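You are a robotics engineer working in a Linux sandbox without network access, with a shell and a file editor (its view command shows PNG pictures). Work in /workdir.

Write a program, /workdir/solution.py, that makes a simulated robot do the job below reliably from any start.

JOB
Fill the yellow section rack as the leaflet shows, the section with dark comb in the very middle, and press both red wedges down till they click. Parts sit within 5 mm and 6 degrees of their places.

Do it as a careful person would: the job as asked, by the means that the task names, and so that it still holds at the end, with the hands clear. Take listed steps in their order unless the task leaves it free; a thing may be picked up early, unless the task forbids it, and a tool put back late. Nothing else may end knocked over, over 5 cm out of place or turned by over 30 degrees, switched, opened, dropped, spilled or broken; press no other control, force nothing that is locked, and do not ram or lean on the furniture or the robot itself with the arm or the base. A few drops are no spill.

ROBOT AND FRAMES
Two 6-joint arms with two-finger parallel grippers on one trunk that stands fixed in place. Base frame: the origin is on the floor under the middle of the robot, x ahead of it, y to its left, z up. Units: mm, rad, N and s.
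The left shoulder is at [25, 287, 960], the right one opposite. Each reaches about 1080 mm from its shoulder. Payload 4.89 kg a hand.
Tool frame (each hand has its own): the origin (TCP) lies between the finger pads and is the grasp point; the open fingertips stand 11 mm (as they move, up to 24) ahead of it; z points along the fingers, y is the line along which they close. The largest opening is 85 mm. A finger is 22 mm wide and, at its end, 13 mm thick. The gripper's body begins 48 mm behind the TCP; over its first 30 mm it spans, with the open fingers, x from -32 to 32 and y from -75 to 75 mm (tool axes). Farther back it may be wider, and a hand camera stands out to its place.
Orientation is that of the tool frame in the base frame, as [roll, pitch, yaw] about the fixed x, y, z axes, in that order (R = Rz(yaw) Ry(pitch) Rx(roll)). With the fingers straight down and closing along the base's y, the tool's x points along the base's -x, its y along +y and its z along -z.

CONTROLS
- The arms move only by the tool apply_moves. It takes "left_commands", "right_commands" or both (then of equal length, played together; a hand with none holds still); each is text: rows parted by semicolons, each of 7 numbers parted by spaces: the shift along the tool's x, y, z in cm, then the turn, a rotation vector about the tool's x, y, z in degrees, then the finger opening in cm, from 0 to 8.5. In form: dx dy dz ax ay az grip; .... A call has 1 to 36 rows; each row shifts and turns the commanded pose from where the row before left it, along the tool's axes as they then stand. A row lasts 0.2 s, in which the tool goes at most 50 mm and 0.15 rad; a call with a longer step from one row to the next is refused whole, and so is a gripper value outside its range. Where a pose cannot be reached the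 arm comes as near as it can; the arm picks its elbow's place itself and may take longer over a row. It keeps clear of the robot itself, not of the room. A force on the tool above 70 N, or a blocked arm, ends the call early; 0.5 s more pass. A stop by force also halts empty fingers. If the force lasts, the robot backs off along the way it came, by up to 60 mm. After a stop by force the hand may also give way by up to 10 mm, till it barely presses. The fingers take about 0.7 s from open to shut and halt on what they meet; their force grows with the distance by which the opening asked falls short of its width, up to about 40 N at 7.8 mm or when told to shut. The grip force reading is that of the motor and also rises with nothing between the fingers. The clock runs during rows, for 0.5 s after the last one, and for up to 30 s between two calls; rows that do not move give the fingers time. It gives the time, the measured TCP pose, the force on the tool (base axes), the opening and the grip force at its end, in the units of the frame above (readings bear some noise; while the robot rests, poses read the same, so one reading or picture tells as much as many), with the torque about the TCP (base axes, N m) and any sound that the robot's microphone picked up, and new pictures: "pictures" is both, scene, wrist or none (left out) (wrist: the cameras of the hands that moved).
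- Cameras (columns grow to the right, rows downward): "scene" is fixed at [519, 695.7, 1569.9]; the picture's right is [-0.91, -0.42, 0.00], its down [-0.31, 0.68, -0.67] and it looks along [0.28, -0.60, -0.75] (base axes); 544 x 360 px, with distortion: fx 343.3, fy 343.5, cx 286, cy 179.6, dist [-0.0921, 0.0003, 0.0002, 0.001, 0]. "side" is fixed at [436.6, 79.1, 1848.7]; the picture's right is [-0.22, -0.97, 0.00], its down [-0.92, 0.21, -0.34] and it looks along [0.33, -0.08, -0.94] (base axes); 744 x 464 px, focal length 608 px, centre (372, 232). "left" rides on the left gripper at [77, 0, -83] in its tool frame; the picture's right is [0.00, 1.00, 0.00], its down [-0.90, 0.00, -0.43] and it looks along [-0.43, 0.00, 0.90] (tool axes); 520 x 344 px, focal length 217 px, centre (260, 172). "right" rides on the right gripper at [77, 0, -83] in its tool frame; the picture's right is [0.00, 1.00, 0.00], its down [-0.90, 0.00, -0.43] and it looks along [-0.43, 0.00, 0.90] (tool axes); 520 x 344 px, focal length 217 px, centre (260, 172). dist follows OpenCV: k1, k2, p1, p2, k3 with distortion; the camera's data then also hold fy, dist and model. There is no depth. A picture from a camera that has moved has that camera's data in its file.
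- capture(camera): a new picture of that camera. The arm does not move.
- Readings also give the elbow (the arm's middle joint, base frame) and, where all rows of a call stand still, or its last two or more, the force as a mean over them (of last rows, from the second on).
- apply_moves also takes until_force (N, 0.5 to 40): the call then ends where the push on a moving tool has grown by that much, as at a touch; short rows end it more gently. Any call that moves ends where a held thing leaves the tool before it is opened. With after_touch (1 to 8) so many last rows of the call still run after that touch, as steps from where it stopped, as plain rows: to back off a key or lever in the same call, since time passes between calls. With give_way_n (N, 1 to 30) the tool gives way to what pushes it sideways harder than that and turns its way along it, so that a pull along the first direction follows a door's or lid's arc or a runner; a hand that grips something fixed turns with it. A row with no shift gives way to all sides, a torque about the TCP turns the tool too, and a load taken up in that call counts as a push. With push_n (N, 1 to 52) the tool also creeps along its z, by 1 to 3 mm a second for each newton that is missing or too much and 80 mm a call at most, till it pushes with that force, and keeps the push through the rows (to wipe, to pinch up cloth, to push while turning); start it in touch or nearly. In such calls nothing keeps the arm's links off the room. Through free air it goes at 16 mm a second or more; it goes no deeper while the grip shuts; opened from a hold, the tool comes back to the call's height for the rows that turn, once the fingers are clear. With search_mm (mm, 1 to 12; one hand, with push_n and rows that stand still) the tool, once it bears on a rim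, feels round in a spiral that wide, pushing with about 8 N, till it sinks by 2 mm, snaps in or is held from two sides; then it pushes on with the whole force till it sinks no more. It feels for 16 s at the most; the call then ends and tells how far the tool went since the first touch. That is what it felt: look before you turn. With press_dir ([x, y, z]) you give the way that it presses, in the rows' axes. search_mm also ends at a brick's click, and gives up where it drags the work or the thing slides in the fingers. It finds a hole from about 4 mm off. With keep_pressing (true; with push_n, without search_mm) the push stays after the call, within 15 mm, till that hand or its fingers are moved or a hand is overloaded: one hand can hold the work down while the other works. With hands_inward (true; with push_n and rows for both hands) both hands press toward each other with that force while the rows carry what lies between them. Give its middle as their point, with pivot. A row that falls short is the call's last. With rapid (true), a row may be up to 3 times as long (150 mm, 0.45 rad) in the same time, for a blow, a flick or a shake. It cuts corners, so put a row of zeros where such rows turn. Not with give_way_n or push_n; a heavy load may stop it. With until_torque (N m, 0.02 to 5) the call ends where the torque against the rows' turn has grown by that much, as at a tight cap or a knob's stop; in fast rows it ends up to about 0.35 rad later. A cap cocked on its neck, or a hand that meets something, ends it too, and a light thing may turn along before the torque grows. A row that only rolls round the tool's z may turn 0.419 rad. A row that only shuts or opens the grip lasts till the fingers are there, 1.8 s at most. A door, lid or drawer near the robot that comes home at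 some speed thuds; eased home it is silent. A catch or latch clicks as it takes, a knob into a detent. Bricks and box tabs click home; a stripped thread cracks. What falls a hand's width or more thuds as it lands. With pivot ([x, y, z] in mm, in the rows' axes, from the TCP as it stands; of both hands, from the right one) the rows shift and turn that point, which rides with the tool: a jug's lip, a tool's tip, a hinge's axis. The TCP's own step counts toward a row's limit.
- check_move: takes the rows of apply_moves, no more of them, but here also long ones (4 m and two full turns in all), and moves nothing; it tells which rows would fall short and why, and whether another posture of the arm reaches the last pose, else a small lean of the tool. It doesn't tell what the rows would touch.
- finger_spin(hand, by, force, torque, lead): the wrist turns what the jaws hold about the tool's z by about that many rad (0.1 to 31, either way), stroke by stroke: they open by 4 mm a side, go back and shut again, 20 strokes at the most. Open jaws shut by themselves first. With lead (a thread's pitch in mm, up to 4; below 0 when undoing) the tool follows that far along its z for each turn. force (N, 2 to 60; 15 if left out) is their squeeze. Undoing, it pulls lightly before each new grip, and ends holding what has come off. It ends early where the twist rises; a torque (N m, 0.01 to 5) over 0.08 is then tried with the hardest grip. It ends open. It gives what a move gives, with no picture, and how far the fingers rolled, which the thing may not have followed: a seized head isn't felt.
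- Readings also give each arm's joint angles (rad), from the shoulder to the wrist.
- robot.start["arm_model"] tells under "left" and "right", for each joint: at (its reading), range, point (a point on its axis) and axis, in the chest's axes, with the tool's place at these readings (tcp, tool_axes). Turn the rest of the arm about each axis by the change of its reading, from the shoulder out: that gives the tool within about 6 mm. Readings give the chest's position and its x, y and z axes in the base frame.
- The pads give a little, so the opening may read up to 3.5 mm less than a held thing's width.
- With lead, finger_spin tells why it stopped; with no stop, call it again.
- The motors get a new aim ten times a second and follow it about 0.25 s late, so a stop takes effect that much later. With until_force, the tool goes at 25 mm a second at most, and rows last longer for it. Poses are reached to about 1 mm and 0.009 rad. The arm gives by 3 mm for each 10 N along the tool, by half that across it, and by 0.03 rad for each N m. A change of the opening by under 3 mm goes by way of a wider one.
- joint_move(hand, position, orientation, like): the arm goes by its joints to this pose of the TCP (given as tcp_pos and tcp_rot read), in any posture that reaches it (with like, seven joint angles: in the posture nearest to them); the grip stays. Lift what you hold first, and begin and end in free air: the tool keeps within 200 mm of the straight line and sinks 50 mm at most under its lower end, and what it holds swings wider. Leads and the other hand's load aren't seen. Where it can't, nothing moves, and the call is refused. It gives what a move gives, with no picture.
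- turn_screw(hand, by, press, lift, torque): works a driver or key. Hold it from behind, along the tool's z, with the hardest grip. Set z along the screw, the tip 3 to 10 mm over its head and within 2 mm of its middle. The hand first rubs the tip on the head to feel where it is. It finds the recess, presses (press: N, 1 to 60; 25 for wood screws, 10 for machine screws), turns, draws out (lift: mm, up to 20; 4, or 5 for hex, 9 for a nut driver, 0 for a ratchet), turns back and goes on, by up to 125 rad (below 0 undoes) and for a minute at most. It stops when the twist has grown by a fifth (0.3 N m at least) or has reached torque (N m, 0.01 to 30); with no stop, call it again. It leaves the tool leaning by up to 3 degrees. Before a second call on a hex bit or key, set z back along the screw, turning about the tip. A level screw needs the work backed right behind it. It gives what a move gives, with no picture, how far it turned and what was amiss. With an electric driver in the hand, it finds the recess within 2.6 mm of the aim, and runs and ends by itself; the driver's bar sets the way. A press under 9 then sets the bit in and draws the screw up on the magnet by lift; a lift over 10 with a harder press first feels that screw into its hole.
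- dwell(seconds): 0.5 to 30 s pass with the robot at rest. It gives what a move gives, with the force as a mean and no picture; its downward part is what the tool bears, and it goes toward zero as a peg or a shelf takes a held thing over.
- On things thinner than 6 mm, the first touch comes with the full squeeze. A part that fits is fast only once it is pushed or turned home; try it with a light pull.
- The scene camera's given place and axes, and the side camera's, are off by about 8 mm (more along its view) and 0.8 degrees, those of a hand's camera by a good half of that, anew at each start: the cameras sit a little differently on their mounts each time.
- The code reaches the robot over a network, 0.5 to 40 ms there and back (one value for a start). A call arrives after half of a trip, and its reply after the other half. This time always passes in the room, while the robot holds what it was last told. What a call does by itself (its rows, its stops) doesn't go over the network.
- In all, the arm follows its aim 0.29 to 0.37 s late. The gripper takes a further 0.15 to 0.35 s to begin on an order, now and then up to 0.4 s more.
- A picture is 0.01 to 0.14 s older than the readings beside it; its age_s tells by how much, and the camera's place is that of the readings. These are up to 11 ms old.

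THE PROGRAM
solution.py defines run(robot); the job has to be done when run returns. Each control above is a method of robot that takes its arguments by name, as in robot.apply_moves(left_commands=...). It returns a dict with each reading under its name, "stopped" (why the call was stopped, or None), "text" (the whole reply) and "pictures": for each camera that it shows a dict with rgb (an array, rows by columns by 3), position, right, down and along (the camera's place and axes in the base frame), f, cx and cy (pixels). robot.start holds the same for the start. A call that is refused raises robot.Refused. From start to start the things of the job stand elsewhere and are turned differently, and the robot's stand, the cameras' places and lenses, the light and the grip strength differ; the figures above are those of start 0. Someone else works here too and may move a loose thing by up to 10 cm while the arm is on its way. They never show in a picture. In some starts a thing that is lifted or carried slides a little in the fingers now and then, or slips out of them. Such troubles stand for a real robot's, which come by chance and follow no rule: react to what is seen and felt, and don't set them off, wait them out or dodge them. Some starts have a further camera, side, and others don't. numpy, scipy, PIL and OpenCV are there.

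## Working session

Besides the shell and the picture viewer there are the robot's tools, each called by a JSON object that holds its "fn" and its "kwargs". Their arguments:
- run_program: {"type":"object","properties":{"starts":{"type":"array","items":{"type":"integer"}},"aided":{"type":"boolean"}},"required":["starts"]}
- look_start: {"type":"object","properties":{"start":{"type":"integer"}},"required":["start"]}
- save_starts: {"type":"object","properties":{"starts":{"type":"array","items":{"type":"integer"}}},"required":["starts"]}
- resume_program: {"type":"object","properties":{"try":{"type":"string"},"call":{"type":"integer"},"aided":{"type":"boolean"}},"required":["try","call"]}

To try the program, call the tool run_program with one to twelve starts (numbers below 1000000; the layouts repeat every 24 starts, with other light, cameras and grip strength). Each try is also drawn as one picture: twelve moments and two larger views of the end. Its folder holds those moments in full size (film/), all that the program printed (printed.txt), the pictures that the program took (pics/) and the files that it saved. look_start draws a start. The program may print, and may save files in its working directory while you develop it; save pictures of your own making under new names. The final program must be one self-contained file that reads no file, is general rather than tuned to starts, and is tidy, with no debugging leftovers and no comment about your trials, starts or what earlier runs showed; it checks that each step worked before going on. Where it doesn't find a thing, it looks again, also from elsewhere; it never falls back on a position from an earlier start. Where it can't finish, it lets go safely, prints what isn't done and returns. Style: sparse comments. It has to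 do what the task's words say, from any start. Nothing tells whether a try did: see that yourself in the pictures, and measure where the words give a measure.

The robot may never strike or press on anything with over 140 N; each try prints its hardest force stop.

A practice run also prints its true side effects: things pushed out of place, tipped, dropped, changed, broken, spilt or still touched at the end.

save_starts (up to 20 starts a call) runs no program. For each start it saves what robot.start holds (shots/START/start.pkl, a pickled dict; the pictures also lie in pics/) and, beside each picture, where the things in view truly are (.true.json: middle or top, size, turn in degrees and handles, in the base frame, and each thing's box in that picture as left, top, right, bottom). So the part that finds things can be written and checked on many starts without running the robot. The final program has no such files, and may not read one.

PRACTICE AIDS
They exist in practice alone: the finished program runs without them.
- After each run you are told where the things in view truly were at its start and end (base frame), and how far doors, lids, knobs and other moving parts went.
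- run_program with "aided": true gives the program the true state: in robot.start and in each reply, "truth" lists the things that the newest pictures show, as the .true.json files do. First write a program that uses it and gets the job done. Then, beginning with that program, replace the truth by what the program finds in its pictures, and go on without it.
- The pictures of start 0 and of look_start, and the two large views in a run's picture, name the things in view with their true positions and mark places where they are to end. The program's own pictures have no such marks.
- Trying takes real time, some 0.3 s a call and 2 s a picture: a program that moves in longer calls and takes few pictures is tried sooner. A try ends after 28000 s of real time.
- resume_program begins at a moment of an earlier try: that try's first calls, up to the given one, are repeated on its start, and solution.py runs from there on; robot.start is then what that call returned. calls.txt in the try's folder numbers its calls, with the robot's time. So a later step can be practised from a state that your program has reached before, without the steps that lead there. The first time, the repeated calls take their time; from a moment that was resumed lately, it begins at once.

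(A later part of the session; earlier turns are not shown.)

View /workdir/v/a.png

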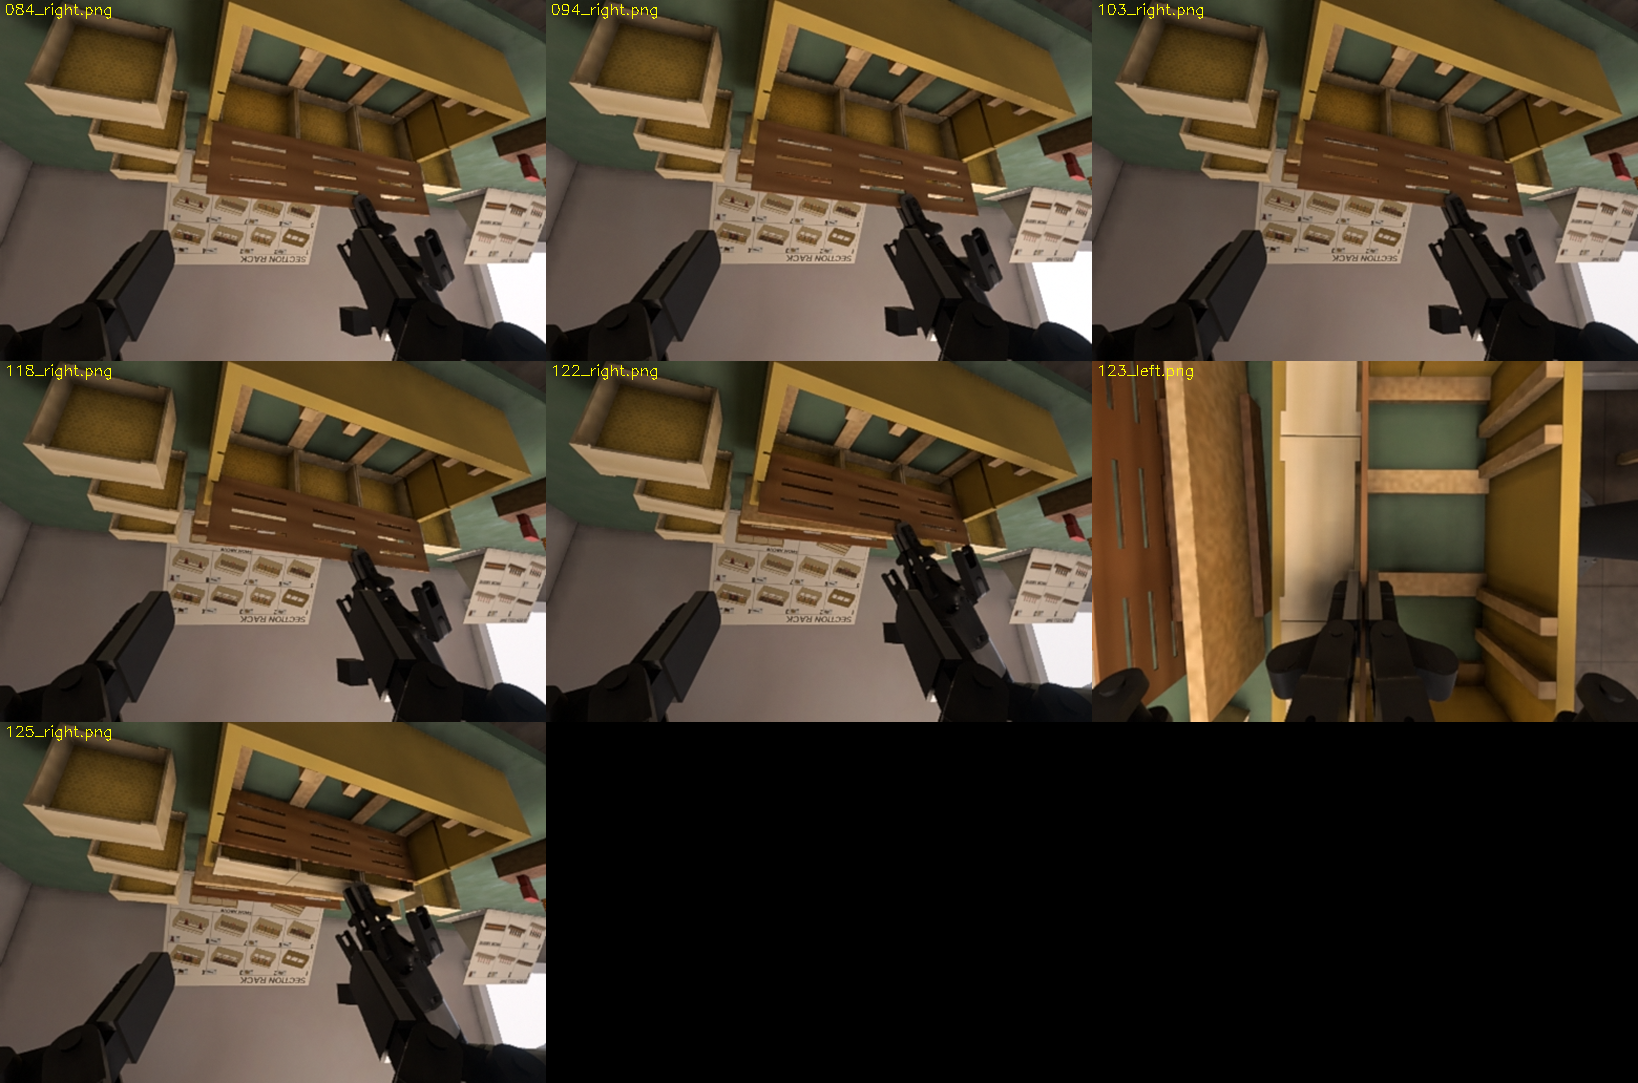

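```bash
cd /workdir; ls; ls dev runs; cat dev/base.py dev/eh.py
```

```text
dev
ov.py
pics
runs
shots
solution.py
start0
v
dev:
base.py
e1.py
e2.py
e3.py
e4.py
e5.py
e6.py
eh.py
f1.py
f2.py
f3.py
fit.py
ik.py
mont.py
p1.pkl
w1.py

runs:
003_start1
004_start0
005_start0
006_start0
007_start0
008_start0
009_start0
import numpy as np, cv2, pickle, time
from scipy.spatial.transform import Rotation as Rot
def rpy(r): return Rot.from_euler('xyz', r).as_matrix()
def rv(v): return Rot.from_rotvec(v).as_matrix()
def logm(R): return Rot.from_matrix(R).as_rotvec()
def down(psi, pitch=0.0, roll=0.0):
    c, s = np.cos(np.radians(psi)), np.sin(np.radians(psi))
    R = np.array([[c, s, 0], [s, -c, 0], [0, 0, -1.0]])
    return R @ rv([0, np.radians(pitch), 0]) @ rv([np.radians(roll), 0, 0])
class Bot:
    def __init__(s, robot):
        s.r = robot; s.last = robot.start; s.log = []
        s.cmd = {h: s.pose(h) for h in ('left', 'right')}
        s.g = {h: min(85., s.last[h + '_grip_width']) for h in ('left', 'right')}
    def pose(s, h): return np.array(s.last[h + '_tcp_pos'], float), rpy(s.last[h + '_tcp_rot'])
    def rows(s, h, way, step=40., turn=0.13):
        p, R = s.cmd[h]; g = s.g[h]; out = []
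        for w in way:
            p1 = np.array(w[0], float) if w[0] is not None else p
            R1 = w[1] if w[1] is not None else R
            if len(w) > 2 and w[2] is not None: g = w[2]
            d = logm(R.T @ R1)
            n = int(max(1, np.ceil(np.linalg.norm(p1 - p) / step), np.ceil(np.linalg.norm(d) / turn)))
            for i in range(n):
                Ri = R @ rv(d * i / n)
                out.append([*(Ri.T @ (p1 - p) / n / 10), *np.degrees(d / n), g / 10])
            p, R = p1, R1
        return out, (p, R), g
    def go(s, h, way, step=40., turn=0.13, **kw):
        rows, end, g = s.rows(h, way, step, turn)
        for i in range(0, len(rows), 36):
            t = '; '.join(' '.join('%.4f' % v for v in r) for r in rows[i:i + 36])
            s.last = s.r.apply_moves(**{h + '_commands': t}, **kw)
            if s.last['stopped']: break
        s.cmd[h] = end; s.g[h] = g
        p, R = s.pose(h)
        print(h, 'go', np.round(end[0], 1), 'err', np.round(p - end[0], 2), np.round(np.degrees(logm(R @ end[1].T)), 2), 'F', s.last[h + '_ft_force'], 'M', s.last[h + '_moment'], 'w', s.last[h + '_grip_width'], s.last[h + '_grasp_force'], 't', s.last['clock'], s.last['stopped'] or '')
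        if s.last['stopped']: s.cmd[h] = s.pose(h)
        return s.last
    def snap(s, cam, tag=''):
        r = s.r.capture(camera=cam)
        d = dict(r['pictures'][cam]); d['tag'] = tag; d['cam'] = cam
        d['truth'] = r.get('truth')
        if cam in s.cmd: d['tcp'] = s.pose(cam); d['w'] = s.last[cam + '_grip_width']
        s.log.append(d); pickle.dump(s.log, open('log.pkl', 'wb'))
        return d
def tip(w): return np.interp(w, [0, 12, 41, 60, 85], [24.2, 24.2, 22.3, 19, 11])
def Rz(a): return rv([0, 0, np.radians(a)])
RK = (np.array([709.25, 12.2, 740]), -0.96)
def rk(x, y, z): return RK[0] + Rz(RK[1]) @ [x, y, z]
def settle(b, h, p, R):
    b.go(h, [(p, R)], step=4)
    for i in range(3):
        q = b.pose(h)[0]
        if abs(q - p).max() < .7: break
        b.cmd[h] = (q, b.cmd[h][1]); b.go(h, [(p, R)], step=2)
```

```bash
cd /workdir; cat dev/fit.py dev/f1.py dev/f2.py dev/ik.py dev/w1.py dev/mont.py
```

```text
import numpy as np, cv2, pickle, sys
sys.path.insert(0,'/workdir/dev')
from base import *
from scipy.ndimage import map_coordinates
from scipy.optimize import least_squares
def cam(d, c):
    R = np.array([d['right'], d['down'], d['along']]).T
    U,_,V=np.linalg.svd(R); R=U@V
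    return d['position'] + R @ c[:3], R @ rv(np.array(c[3:6]) * 1e-3), d['f'] * (1 + c[6] * 1e-3), d['cx']+c[7], d['cy']+c[8], c[9]*1e-3
def proj(K, P):
    q = (P - K[0]) @ K[1]
    z = np.maximum(q[..., 2], 1)
    n = q[..., :2] / z[..., None]
    n = n*(1+K[5]*(n**2).sum(-1,keepdims=True))
    return n * K[2] + [K[3] - .5, K[4] - .5], q[..., 2]
def hidden(C, P, boxes):
    out = np.zeros(len(P), bool)
    for o, R, lo, hi in boxes:
        c = (C - o) @ R; d = (P - o) @ R - c
        with np.errstate(all='ignore'):
            a = (np.array(lo) + .3 - c) / d; b = (np.array(hi) - .3 - c) / d
        t0 = np.minimum(a, b).max(1); t1 = np.maximum(a, b).min(1)
        out |= (t0 < t1) & (t0 < 1) & (t1 > 0)
    return out
def fingers(d):
    p, R = d['tcp']; w = d['w'] / 2
    out = []
    for s in (-1, 1):
        for lo, hi in (((-14, w - 3, -35), (14, w + 16, 14+13*(1-w/42.5)**.5 if w<42.5 else 14)), ((-22, w-12, -70), (22, w + 38, -22))):
            y = sorted((s * lo[1], s * hi[1]))
            out.append((p, R, (lo[0], y[0], lo[2]), (hi[0], y[1], hi[2])))
    return out
def frame(x, y, z, yaw): return np.array([x, y, z]), rv([0, 0, np.radians(yaw)])
def search(img, uv, n, r):
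    t = np.stack([-n[:, 1], n[:, 0]], 1)
    s = np.arange(-r - 1.5, r + 1.6, .5)
    g = uv[:, None, None] + s[None, :, None, None] * n[:, None, None] + np.array([-1.5, 0, 1.5])[None, None, :, None] * t[:, None, None]
    v = np.stack([map_coordinates(img[..., k], [g[..., 1], g[..., 0]], order=1, mode='nearest') for k in range(3)], -1).mean(2)
    m = np.linalg.norm(v[:, 4:] - v[:, :-4], axis=2); s = s[2:-2]
    pk = (m[:, 1:-1] >= m[:, :-2]) & (m[:, 1:-1] > m[:, 2:])
    sc = np.where(pk, m[:, 1:-1] * np.exp(-.5 * (s[1:-1] / r) ** 2), 0)
    k = sc.argmax(1) + 1; i = np.arange(len(uv))
    a, b, c = m[i, k - 1], m[i, k], m[i, k + 1]
    off = s[k] + .25 * (a - c) / np.minimum(a - 2 * b + c, -1e-6)
    return off, np.where(sc.max(1) > 0, b, 0)
def solve(views, model, par, free, radii=(8, 5, 3, 2, 2), extra=(), tag='v/fit', minmag=14, spacing=3., draw=(), pervw=False):
    par = dict(par)
    cn = ['tx','ty','tz','rx','ry','rz','df','dcx','dcy','k1']
    for k in cn: par.setdefault(k, 0.)
    if pervw:
        for j in range(len(views)):
            for k in cn[:6]: par.setdefault(f'{k}_{j}',0.)
        free=list(free)+[f'{k}_{j}' for j in range(len(views)) for k in cn[:6]]
    def cc(p,j): return [p[k]+p.get(f'{k}_{j}',0) for k in cn]
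    for d in views: d['img'] = cv2.GaussianBlur(d['rgb'].astype(np.float32), (0, 0), .5)
    for r in radii:
        obs = []
        for j,d in enumerate(views):
            segs, boxes = model(par, d)
            K = cam(d, cc(par,j))
            L = np.linalg.norm(segs[:, 1] - segs[:, 0], axis=1)
            ei = np.concatenate([np.full(max(1, int(l / spacing)), i) for i, l in enumerate(L)])
            tt = np.concatenate([(1.5+(l-3)*(np.arange(max(1, int(l / spacing))) + .5) / max(1, int(l / spacing)))/l for l in L])
            P = segs[ei, 0] + tt[:, None] * (segs[ei, 1] - segs[ei, 0])
            uv, z = proj(K, P); uv2, _ = proj(K, P + (segs[ei, 1] - segs[ei, 0]) / L[ei, None])
            t = uv2 - uv; tn=np.linalg.norm(t, axis=1); t /= tn[:,None] + 1e-9; n = np.stack([t[:, 1], -t[:, 0]], 1)
            ok = (z > 30) & (uv > 4).all(1) & (uv < [515, 339]).all(1) & ~hidden(K[0], P, list(boxes) + list(extra) + fingers(d)) & (tn>.3)
            ei, tt, uv, n = ei[ok], tt[ok], uv[ok], n[ok]
            if len(ei)==0: obs.append((ei,tt,uv,n)); continue
            off, mag = search(d['img'], uv, n, r); ok = mag > minmag
            obs.append((ei[ok], tt[ok], (uv + off[:, None] * n)[ok], n[ok]))
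        def res(x, split=False):
            p = {**par, **dict(zip(free, x))}; out = []
            for j,(d, (ei, tt, uv, n)) in enumerate(zip(views, obs)):
                segs, _ = model(p, d)
                P = segs[ei, 0] + tt[:, None] * (segs[ei, 1] - segs[ei, 0])
                out.append(((proj(cam(d, cc(p,j)), P)[0] - uv) * n).sum(1))
            if split: return out
            if pervw: out.append(np.array([p[f'{k}_{j}']/(.15 if k[0]=='t' else 1.) for j in range(len(views)) for k in cn[:6]])*.3)
            out.append((x-x0)*1e-3)
            return np.concatenate(out)
        x0=np.array([par[k] for k in free],float)
        s = least_squares(res, x0, loss='cauchy', f_scale=max(.3, r / 6), max_nfev=12, x_scale=1.0, diff_step=None)
        par.update(zip(free, s.x))
    rs = res(s.x, True)
    print('mad', [round(float(np.median(abs(e))),2) if len(e) else None for e in rs], 'n', [len(e) for e in rs])
    print({k: round(float(par[k]), 2) for k in free if '_' not in k})
    ims = []
    for j in draw:
        d = views[j]; z = 3
        a = cv2.resize(d['rgb'][..., ::-1].copy(), None, fx=z, fy=z, interpolation=cv2.INTER_CUBIC)
        for u, n, e in zip(obs[j][2], obs[j][3], rs[j]):
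            q = (u + e * n + .5) * z - .5
            cv2.circle(a, tuple(np.round(q * 8).astype(int)), 10, (0, 255, 0) if abs(e) < .5 else (255, 0, 0), -1, cv2.LINE_AA, 3)
        ims.append(a)
    if ims: cv2.imwrite(tag + '.png', np.vstack(ims))
    return par, obs, rs
def loop(pts): return [(pts[i], pts[(i + 1) % len(pts)]) for i in range(len(pts))]
from fit import *
log=pickle.load(open('/workdir/runs/004_start0/log.pkl','rb'))
def rack(p,d,fine=True):
    o,R=frame(p['x'],p['y'],740,p['yaw']); W,L,H=p['W']/2,p['L']/2,p['H']; w,l=p['Wi']/2,p['Li']/2
    S=loop([(-W,-L,H),(W,-L,H),(W,L,H),(-W,L,H)])+loop([(-w,-l,H),(w,-l,H),(w,l,H),(-w,l,H)])
    B=[((-W,-L,0),(-w,L,H)),((w,-L,0),(W,L,H)),((-W,-L,0),(W,-l,H)),((-W,l,0),(W,L,H))]
    if fine:
      for s in(-1,1):
        for x in (p['s1'],p['s2']):
            a,b=x-p['sw']/2,x+p['sw']/2; e=s*(l+p['sd'])
            S+=[((a,s*l,H),(a,e,H)),((b,s*l,H),(b,e,H)),((a,e,H),(b,e,H)),((a,s*l,H),(a,s*l,20)),((b,s*l,H),(b,s*l,20))]
        for y in (p['r1'],p['r2']):
            a,b=s*y-p['rw']/2,s*y+p['rw']/2; x=p['rd']; z=p['rh']
            S+=[((-w,a,z),(x,a,z)),((x,a,z),(x,b,z)),((x,b,z),(-w,b,z)),((x,a,z),(x,a,12)),((x,b,z),(x,b,12))]
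            B+=[((-w,a,0),(x,b,z))]
        for y in (p['a1'],p['a2'],p['a3']):
            S+=[((-w+14,s*y,p['ah']),(w,s*y,p['ah']))]
        for y in (p['a1'],p['a2']):
            S+=[((w,s*p['a1'],p['ah']),(w,s*p['a2'],p['ah']))]
    return np.array(S,float)@R.T+o,[(o,R,a,b) for a,b in B]
if __name__=='__main__':
  V=log[0:13]+[log[19],log[20]]
  p=dict(x=709,y=12,yaw=-1,W=203,L=351,H=98,Wi=179,Li=327,s1=41,s2=-10,sw=4,sd=7,r1=66,r2=108,rw=12,rd=-77.5,rh=98,a1=44,a2=66,a3=142,ah=8)
  C=['tx','ty','tz','rx','ry','rz']
  p,_,_=solve(V,lambda p,d:rack(p,d,False),p,['x','y','yaw']+C,radii=(8,6,4,3))
  p,_,_=solve(V,lambda p,d:rack(p,d,False),p,['x','y','yaw','W','L','H','Wi','Li','df','dcx','dcy','k1']+C,radii=(2,2))
  p,_,_=solve(V,lambda p,d:rack(p,d,False),p,['x','y','yaw','W','L','H','Wi','Li','df','dcx','dcy','k1']+C,radii=(2,),pervw=True)
  print([[round(p[f'{k}_{j}'],2) for k in C] for j in range(len(V))])
  p,_,_=solve(V,rack,p,['s1','s2','sw','sd','r1','r2','rw','rd','rh','a1','a2','a3','ah'],radii=(5,3,2,1.5,1.5),draw=(2,7),tag='/workdir/v/a')
  pickle.dump(p,open('/workdir/dev/p1.pkl','wb'))
from f1 import *
p=pickle.load(open('p1.pkl','rb'))
V=log[0:13]+[log[19],log[20]]
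p.update(s1=39,s2=-13.5,sw=4,sd=6)
p,_,_=solve(V,rack,p,['s1','s2','sw','sd','rw','rd'],radii=(1.5,1.5))
C={k:p[k] for k in ['tx','ty','tz','rx','ry','rz','df','dcx','dcy','k1']}
T=[(660,281,13),(765,263,1),(834,327,2),(913,256,-15)]
def sec(p,d):
    S=[];B=[]
    for i in range(4):
        o,R=frame(p[f'x{i}'],p[f'y{i}'],740,p[f'a{i}']); w,n,l,e,H=p['W']/2,p['N']/2,p['L']/2,p['E'],p['H']
        s=loop([(-w,-l,H),(w,-l,H),(w,-e,H),(n,-e,H),(n,e,H),(w,e,H),(w,l,H),(-w,l,H),(-w,e,H),(-n,e,H),(-n,-e,H),(-w,-e,H)])
        s+=[((a*w,b*l,0),(a*w,b*l,H)) for a in(-1,1) for b in(-1,1)]
        S.append(np.array(s,float)@R.T+o); B+=[(o,R,(-n,-l,H-3),(n,l,H)),(o,R,(-w,-l,0),(w,-l+3,H)),(o,R,(-w,l-3,0),(w,l,H)),(o,R,(-1,-l,0),(1,l,H))]
    return np.vstack(S),B
q=dict(C,W=47,N=41,L=108,E=42,H=108)
for i,t in enumerate(T): q.update({f'x{i}':t[0],f'y{i}':t[1],f'a{i}':t[2]})
F=[f'{k}{i}' for i in range(4) for k in 'xya']
V=[log[i] for i in (0,1,7,13,14,20,16)]
q,_,_=solve(V,sec,q,F+['W','N','L','E','H'],radii=(3,2,1.5,1.5))
def wedge(p,d):
    S=[];B=[]
    for i in range(2):
        o,R=frame(p[f'x{i}'],p[f'y{i}'],740,p[f'a{i}']); w,l,H,h,w2,l2=p['W']/2,p['L']/2,p['H'],p['h'],p['W2']/2,p['L2']/2
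        s=loop([(-w,-l,H),(w,-l,H),(w,l,H),(-w,l,H)])+loop([(-w,-l,h),(w,-l,h),(w,l,h),(-w,l,h)])
        s+=[((a*w,b*l,h),(a*w,b*l,H)) for a in(-1,1) for b in(-1,1)]
        s+=[((a*w2,b*l2,50),(a*w2,b*l2,h)) for a in(-1,1) for b in(-1,1)]
        S.append(np.array(s,float)@R.T+o); B+=[(o,R,(-w,-l,h),(w,l,H)),(o,R,(-w2,-l2,0),(w2,l2,h))]
    return np.vstack(S),B
q=dict(C,W=11,L=46,H=102,h=80,W2=11,L2=30,x0=673,y0=471,a0=-8,x1=729,y1=463,a1=-8)
V=[log[i] for i in (14,15,16,17,18,13,0)]
q,_,_=solve(V,wedge,q,[f'{k}{i}' for i in range(2) for k in 'xya']+['W','L','H','h','W2','L2'],radii=(4,3,2,1.5,1.5),minmag=6,spacing=2)
ims=[]
for j,c in ((14,(450,220)),(15,(260,160)),(16,(260,180)),(17,(260,180)),(18,(260,165)),(13,(240,285))):
    a=log[j]['rgb'][...,::-1]; x,y=c; a=a[y-59:y+59,x-70:x+70]
    ims.append(cv2.resize((255*(a/255.)**.7).astype(np.uint8),None,fx=4,fy=4,interpolation=cv2.INTER_CUBIC))
cv2.imwrite('../v/a.png',np.vstack([np.hstack(ims[:3]),np.hstack(ims[3:])]))
a=log[22]['rgb'][::-1,::-1,::-1]
cv2.imwrite('../v/b.png',cv2.resize(a[95:305,150:480],None,fx=5,fy=5,interpolation=cv2.INTER_CUBIC))
from base import *
import json,glob
d=pickle.load(open('../shots/0/start.pkl','rb'))
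M=d['arm_model']; J=[0,1,3,4,5,6]
def fk(h,q):
    m=M[h]; R=np.eye(3); t=np.zeros(3); ax=[];pt=[]
    for k,j in enumerate(J):
        a=np.array(m['axis'][j]); a/=np.linalg.norm(a); p=np.array(m['point'][j])
        ax.append(R@a); pt.append(R@p+t)
        Rj=rv(a*(q[k]-m['at'][j])); t=R@(p-Rj@p)+t; R=R@Rj
    return R@np.array(m['tcp'])+t+[0,0,960], R@np.array(m['tool_axes']).T, np.array(ax), np.array(pt)+[0,0,960]
def ik(h,p,R,q=None):
    q=np.array(M[h]['at'])[J] if q is None else q.copy()
    lo,hi=np.array(M[h]['range'])[J].T
    for it in range(120):
        p0,R0,ax,pt=fk(h,q)
        e=np.r_[p-p0,300*logm(R@R0.T)]
        if np.linalg.norm(e)<.05: break
        Jm=np.vstack([np.cross(ax,p0-pt).T,300*ax.T])
        dq=np.linalg.solve(Jm.T@Jm+25*np.eye(6),Jm.T@e); dq*=min(1,.3/abs(dq).max()); q=np.clip(q+dq,lo,hi)
    return q,np.linalg.norm(e)
def things(s):
    best=[]
    for f in glob.glob(f'/workdir/shots/{s}/pics/*.true.json'):
        t=json.load(open(f))['things']
        if len(t)>len(best): best=t
    return best
if __name__=='__main__':
  print(fk('left',np.array([0.314,0.916,1.012,2.697,1.794,0.229]))[0])
  for s in range(24):
    T=things(s); o=[]
    for t in [t for t in T if t['name'][:3]=='fol']+[t for t in T if t['name'][:3]=='slo']:
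        best=None
        for off in (0,40,80,120,150):
          for th in (0,15,30,45):
            for h,sg in(('left',1),('right',-1)):
                a=t['yaw']+90; u=rv([0,0,np.radians(a)])@[0,sg,0]
                R=down(a+90*sg,-th); p=np.array([*t['centre'][:2],835.])+u*off
                q,e=ik(h,p,R)
                if e<.3 and q[2]>.2 and (best is None or off/3+th<best[0]): best=(off/3+th,h[0],off,th,round(q[2],2))
        o.append((t['centre'][:2],t['yaw'],best and best[1:]))
    print(s,o)
from fit import *
def ortho(d,z,x0,x1,y0,y1,s):
    X,Y=np.meshgrid(np.arange(x1,x0,-s),np.arange(y1,y0,-s),indexing='ij')
    P=np.stack([X,Y,X*0+z],-1).astype(float)
    R=np.array([d['right'],d['down'],d['along']]).T; q=(P-d['position'])@R; n=q[...,:2]/q[...,2:]
    if 'dist' in d: n=n*(1+d['dist'][0]*(n**2).sum(-1,keepdims=True))
    uv=n*d['f']+[d['cx']-.5,d['cy']-.5]
    a=cv2.remap(d['rgb'][...,::-1].copy(),uv[...,0].astype('f'),uv[...,1].astype('f'),cv2.INTER_LINEAR)
    a=(255*(a/255.)**.7).astype(np.uint8)
    for x in range(-(-x0//100)*100,x1,100): cv2.line(a,(0,int((x1-x)/s)),(8,int((x1-x)/s)),(0,255,255)); cv2.putText(a,str(x),(10,int((x1-x)/s)+4),0,.35,(0,255,255))
    for y in range(-(-y0//100)*100,y1,100): cv2.line(a,(int((y1-y)/s),0),(int((y1-y)/s),a.shape[0]),(0,160,160)); cv2.putText(a,str(y),(int((y1-y)/s)-12,20),0,.35,(0,255,255))
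    return a
if __name__=='__main__':
  S=[pickle.load(open(f'../shots/{s}/start.pkl','rb'))['pictures'] for s in (0,2,9,15)]
  cv2.imwrite('../v/a.png',np.vstack([np.hstack([ortho(S[0]['right'],0,0,1000,-900,700,2),ortho(S[1]['right'],0,0,1000,-900,700,2)]),
   np.hstack([ortho(S[1]['side'],740,450,1450,-800,800,2),ortho(S[2]['side'],740,450,1450,-800,800,2)]),
   np.hstack([ortho(S[0]['side'],740,450,1450,-800,800,2),ortho(S[3]['side'],740,450,1450,-800,800,2)])]))
import sys,cv2,glob,numpy as np
def mont(fs,out,cols=2,z=1.5):
    ims=[]
    for f in fs:
        a=cv2.imread(f); a=cv2.resize(a,(int(520*z),int(344*z)),interpolation=cv2.INTER_CUBIC if z>1 else cv2.INTER_AREA)
        cv2.putText(a,f.split('/')[-1],(4,14),0,0.5,(0,255,255),1); ims.append(a)
    while len(ims)%cols: ims.append(ims[0]*0)
    cv2.imwrite(out,np.vstack([np.hstack(ims[i:i+cols]) for i in range(0,len(ims),cols)]))
if __name__=='__main__':
    d=sys.argv[1]; fs=sorted(glob.glob(d+'/pics/*.png')); 
    idx=eval('list('+sys.argv[2]+')'); 
    mont([fs[i] for i in idx if i<len(fs)],sys.argv[3],int(sys.argv[4]) if len(sys.argv)>4 else 2,float(sys.argv[5]) if len(sys.argv)>5 else 1.5)
```

```bash
cd /workdir; cat dev/e5.py; echo ------; cat dev/e6.py; cat shots/0/pics/*side.true.json | head -c 6000; python3 -c "
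import pickle
d=pickle.load(open('shots/0/start.pkl','rb'))
print(d.keys()); print(d['arm_model']); print({k:[x for x in v] for k,v in d['pictures'].items()})"
```

```text
def tip(w): return np.interp(w, [0, 12, 41, 60, 85], [24.2, 24.2, 22.3, 19, 11])
def Rz(a): return rv([0, 0, np.radians(a)])
RK = (np.array([709.25, 12.2, 740]), -0.96)
def rk(x, y, z): return RK[0] + Rz(RK[1]) @ [x, y, z]
def settle(b, h, p, R):
    b.go(h, [(p, R)], step=4)
    for i in range(3):
        q = b.pose(h)[0]
        if abs(q - p).max() < .7: break
        b.cmd[h] = (q, b.cmd[h][1]); b.go(h, [(p, R)], step=2)
def section(b, h, x, y, a, yy, side, pics):
    sg = 1 if h == 'left' else -1
    R = down(a + 90 * sg); z = 848 - 9 + tip(41)
    b.go(h, [([x, y, 960], R, 52), ([x, y, z + 25], R)])
    settle(b, h, np.array([x, y, z]), R)
    if pics: b.snap(h)
    b.go(h, [(None, None, 0)])
    if pics: b.snap(h)
    b.go(h, [([x, y, z + 10], R)], step=5); b.go(h, [([x, y, z + 130], R)])
    if pics: b.snap(h)
    R = down(RK[1] + 90 * sg); dz = z - 740
    b.go(h, [(rk(60, yy + side, dz + 130), R)]); b.snap(h, 'hold')
    if side * yy > 0:
        b.go(h, [(rk(60, yy + side, dz + 106), R)], step=4, until_force=3)
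        settle(b, h, rk(60, yy, dz + 106), R); side = 0
        b.snap(h)
    b.go(h, [(rk(60, yy + side, dz + 12), R)], step=4, until_force=3)
    b.go(h, [(rk(66, yy, dz + 12), R)], step=2, until_force=3)
    b.go(h, [(rk(66, yy, dz + 5), R)], step=1, until_force=3)
    b.go(h, [(None, None, 52)])
    b.go(h, [(rk(66, yy, dz + 60), R)]); b.snap(h)
def run(robot):
    b = Bot(robot)
    b.go('right', [([560, -380, 1050], down(180))])
    section(b, 'left', 660.2, 280.5, 13.4, 109.5, -5, True)
    section(b, 'left', 765, 263, 1, 1, -5, False)
    b.go('left', [([620, 400, 1000], down(120))])
    section(b, 'right', 671, -244, 0, -108.3, -4, False)
    b.go('right', [([560, -380, 1050], down(180))])
    h = 'left'; a = 3.0; th = 25
    R = down(a + 270, th); u = Rz(a) @ [0, 1, 0]
    c = np.array([911, -11, 835.]); p = c + 40 * u + [0, 0, 6]
    b.go(h, [([760, 200, 1000], down(200)), (p + [-20, 0, 60], R, 20)]); b.snap(h)
    b.go(h, [(p + [0, 0, 30], R)]); b.snap(h)
    settle(b, h, p, R); b.snap(h)
    b.go(h, [(None, None, 0)]); b.snap(h)
    b.go(h, [(p + [0, 0, 25], R)], step=4, until_force=6)
    b.go(h, [(p + [-15, 0, 120], R)]); b.snap(h)
    R = down(RK[1] + 270, th)
    b.go(h, [(rk(36, 40, 95 + 6 + 120), R)]); b.snap(h)
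    settle(b, h, rk(38.9, 40, 95 + 6 + 96), R); b.snap(h)
    print(b.last['text'])
------
def run(robot):
    b = Bot(robot); h = 'left'; th = 25
    b.g[h] = 0
    b.go('right', [([600, -140, 1000], down(200, -45), 85)]); b.snap('right')
    def pose(x, zA, tilt, yaw):
        Rw = Rz(yaw) @ rv([np.radians(tilt), 0, 0])
        A = np.array([0, -168.5, 0]); g = np.array([0, 40, 95.])
        return rk(*(np.array([x, -168.5, 98 + zA]) + Rw @ (g - A))), Rz(RK[1]) @ Rw @ down(270, th)
    b.go(h, [pose(36, 4, 1.5, .5)], step=2); b.go(h, [(None, None)])
    for z in (2, 0, -1, -2, -3): b.go(h, [pose(36, z, 1.5, .5)], step=1)
    b.snap('right')
    print('sweep A')
    for x in np.arange(37, 42.1, 1): b.go(h, [pose(x, -3, 1.5, .5)], step=.5)
    b.go(h, [pose(39, -3, 1.5, .5)], step=.5)
    b.snap('right')
    print('lower B')
    for z in (-6, -8, -9, -10, -11, -12): b.go(h, [pose(39, z, 1.5, .5)], step=1)
    print('sweep B')
    for x in (40, 41, 42, 43, 41, 39): b.go(h, [pose(x, -12, 1.5, .5)], step=.5)
    b.snap('right')
    b.go(h, [pose(39, -15, 0, 0)], step=2, until_force=4)
    b.go(h, [pose(39, -48, 0, 0)], step=4, until_force=4)
    b.snap('right'); b.snap('left')
    b.go(h, [(None, None, 12)])
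    print(b.last['text'][:300])
    b.snap('right')
    b.go(h, [pose(39, 40, 0, 0)])
{"time_s": 0.0, "things": [{"name": "section rack", "centre": [709.0, 12.0, 789.0], "size": [351.0, 203.0, 98.0], "yaw": -91.0, "tilt": 0, "foot_top_z": [740.0, 838.0], "box": [269, 208, 493, 360]}, {"name": "new section", "centre": [660.0, 281.0, 794.0], "size": [108.0, 47.0, 108.0], "yaw": -77.0, "tilt": 0, "foot_top_z": [740.0, 848.0], "box": [190, 340, 205, 371]}, {"name": "new section", "centre": [765.0, 263.0, 794.0], "size": [108.0, 47.0, 108.0], "yaw": -89.0, "tilt": 0, "foot_top_z": [740.0, 848.0], "box": [195, 260, 272, 313]}, {"name": "new section", "centre": [834.0, 327.0, 794.0], "size": [108.0, 47.0, 108.0], "yaw": -88.0, "tilt": 0, "foot_top_z": [740.0, 848.0], "box": [153, 230, 232, 286]}, {"name": "new section", "centre": [913.0, 256.0, 794.0], "size": [108.0, 47.0, 108.0], "yaw": -105.0, "tilt": 0, "foot_top_z": [740.0, 848.0], "box": [189, 187, 262, 234]}, {"name": "bait section", "centre": [678.0, -407.0, 794.0], "size": [108.0, 47.0, 108.0], "yaw": -76.0, "tilt": 0, "foot_top_z": [740.0, 848.0], "box": [567, 221, 653, 287]}, {"name": "new section", "centre": [671.0, -244.0, 794.0], "size": [108.0, 47.0, 108.0], "yaw": -90.0, "tilt": 0, "foot_top_z": [740.0, 848.0], "box": [485, 250, 564, 303]}, {"name": "new section", "centre": [747.0, -267.0, 794.0], "size": [108.0, 47.0, 108.0], "yaw": -86.0, "tilt": 0, "foot_top_z": [740.0, 848.0], "box": [486, 206, 563, 264]}, {"name": "new section", "centre": [843.0, -252.0, 794.0], "size": [108.0, 47.0, 108.0], "yaw": -98.0, "tilt": 0, "foot_top_z": [740.0, 848.0], "box": [466, 165, 538, 215]}, {"name": "new section", "centre": [959.0, -257.0, 794.0], "size": [108.0, 47.0, 108.0], "yaw": -85.0, "tilt": 0, "foot_top_z": [740.0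, 848.0], "box": [452, 105, 522, 167]}, {"name": "slotted separator", "centre": [911.0, -11.0, 790.0], "size": [337.0, 3.0, 89.0], "yaw": -87.0, "tilt": 2, "foot_top_z": [746.0, 835.0], "box": [278, 152, 455, 216]}, {"name": "slotted separator", "centre": [946.0, -9.0, 790.0], "size": [337.0, 3.0, 89.0], "yaw": -87.0, "tilt": 2, "foot_top_z": [746.0, 835.0], "box": [273, 136, 449, 198]}, {"name": "follower board", "centre": [873.0, -13.0, 791.0], "size": [323.0, 12.0, 90.0], "yaw": -87.0, "tilt": 0, "foot_top_z": [746.0, 836.0], "box": [286, 168, 458, 235]}, {"name": "wedge", "centre": [673.0, 471.0, 794.0], "size": [46.0, 11.0, 96.0], "yaw": -98.0, "tilt": 0, "foot_top_z": [746.0, 842.0], "box": [96, 355, 133, 369]}, {"name": "wedge", "centre": [729.0, 463.0, 794.0], "size": [46.0, 11.0, 96.0], "yaw": -98.0, "tilt": 0, "foot_top_z": [746.0, 842.0], "box": [99, 322, 134, 336]}]}dict_keys(['stopped', 'text', 'clock', 'left_tcp_pos', 'left_tcp_rot', 'left_ft_force', 'left_moment', 'left_grip_width', 'left_grasp_force', 'left_joint angles', 'left_elbow', 'right_tcp_pos', 'right_tcp_rot', 'right_ft_force', 'right_moment', 'right_grip_width', 'right_grasp_force', 'right_joint angles', 'right_elbow', 'chest position', 'chest axes', 'pictures', 'arm_model'])
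{'left': {'at': [0.25674, 0.09669, 0.0, 1.60221, 1.69908, 1.57062, 0.25691], 'range': [[-2.96706, 2.96706], [-1.65806, 1.95477], [0.0, 0.0], [0.03491, 2.86234], [-1.15192, 4.76475], [-2.96706, 2.96706], [-3.05433, 3.05433]], 'point': [[60.0, 420.0, 0.0], [25.0, 286.5, 0.0], [25.0, 286.5, 0.0], [97.9, 402.8, 423.0], [474.0, 304.1, 373.0], [441.7, 181.2, 373.0], [538.4, 155.8, 273.0]], 'axis': [[0.0, 0.0, -1.0], [0.254, 0.9672, 0.0], [0.0, 0.0, 0.0], [0.254, 0.9672, 0.0], [-0.254, -0.9672, 0.0], [0.9672, -0.254, 0.0002], [-0.0002, 0.0003, 1.0]], 'slides': [False, False, False, False, False, False, False], 'tcp': [538.5, 155.8, 130.9], 'tool_axes': [[-1.0, -0.0002, -0.0002], [-0.0002, 1.0, -0.0003], [0.0002, -0.0003, -1.0]]}, 'right': {'at': [0.07051, -0.09774, 0.0, 1.73241, 1.6352, 1.56992, 0.07069], 'range': [[-2.96706, 2.96706], [-1.65806, 1.95477], [0.0, 0.0], [0.03491, 2.86234], [-1.15192, 4.76475], [-2.96706, 2.96706], [-3.05433, 3.05433]], 'point': [[60.0, -420.0, 0.0], [50.3, -282.3, 0.0], [50.3, -282.3, 0.0], [18.1, -415.9, 423.0], [408.3, -388.4, 398.0], [399.4, -261.7, 398.0], [499.2, -254.6, 298.0]], 'axis': [[0.0, 0.0, 1.0], [-0.0704, 0.9975, 0.0], [0.0, 0.0, 0.0], [-0.0704, 0.9975, 0.0], [0.0704, -0.9975, 0.0], [-0.9975, -0.0704, -0.0006], [0.0005, 0.0008, -1.0]], 'slides': [False, False, False, False, False, False, False], 'tcp': [499.3, -254.5, 156.0], 'tool_axes': [[-1.0, 0.0003, -0.0005], [0.0003, 1.0, 0.0008], [0.0005, 0.0008, -1.0]]}}
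{'scene': ['position', 'right', 'down', 'along', 'f', 'cx', 'cy', 'fy', 'dist', 'model', 'age_s', 'rgb'], 'right': ['position', 'right', 'down', 'along', 'f', 'cx', 'cy', 'age_s', 'rgb'], 'left': ['position', 'right', 'down', 'along', 'f', 'cx', 'cy', 'age_s', 'rgb'], 'side': ['position', 'right', 'down', 'along', 'f', 'cx', 'cy', 'age_s', 'rgb']}
```

View /workdir/start0/pics/000_side.png

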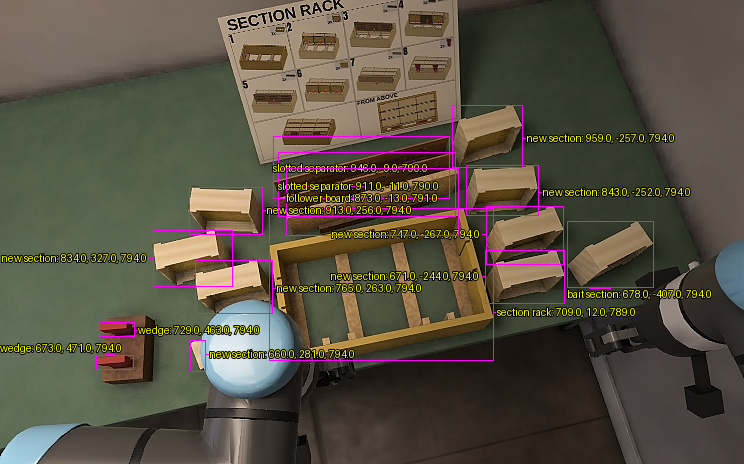

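View /workdir/start0/pics/000_scene.png

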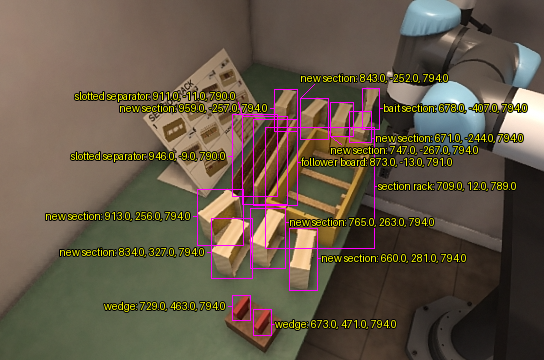

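```bash
cd /workdir; tail -5 runs/009_start0/calls.txt; cat > dev/lay.py <<'E'
import json,glob,numpy as np,cv2
def things(s):
    T=[]
    for f in glob.glob(f'/workdir/shots/{s}/pics/*.true.json'):
        for t in json.load(open(f))['things']:
            if not any(t['name']==u['name'] and t['centre']==u['centre'] for u in T): T.append(t)
    return T
if __name__=='__main__':
  ims=[]
  for s in range(24):
    a=np.full((200,400,3),255,np.uint8)
    for t in things(s):
        c=np.array(t['centre'][:2]); an=np.radians(t['yaw']); u=np.array([np.cos(an),np.sin(an)]); v=np.array([-u[1],u[0]])
        P=np.array([c+i*u*t['size'][0]/2+j*v*t['size'][1]/2 for i,j in((1,1),(1,-1),(-1,-1),(-1,1))])
        q=np.stack([(600-P[:,1])/3,(1100-P[:,0])/3],1)
        col={'bai':(0,0,0),'wed':(0,0,255),'sec':(0,180,220),'new':(0,150,0)}.get(t['name'][:3],(200,80,0))
        cv2.polylines(a,[np.round(q*8).astype(np.int32)],True,col,1,cv2.LINE_AA,3)
    cv2.putText(a,f'{s} n={len(things(s))}',(4,14),0,.5,(0,0,0)); cv2.rectangle(a,(0,0),(399,199),(128,128,128)); ims.append(a)
  cv2.imwrite('/workdir/v/a.png',np.vstack([np.hstack(ims[i:i+4]) for i in range(0,24,4)]))
E
python3 dev/lay.py
```

```text
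100 139.4 s capture
101 139.4 s capture
102 140.9 s apply_moves
103 140.9 s capture
104 142.2 s apply_moves
```

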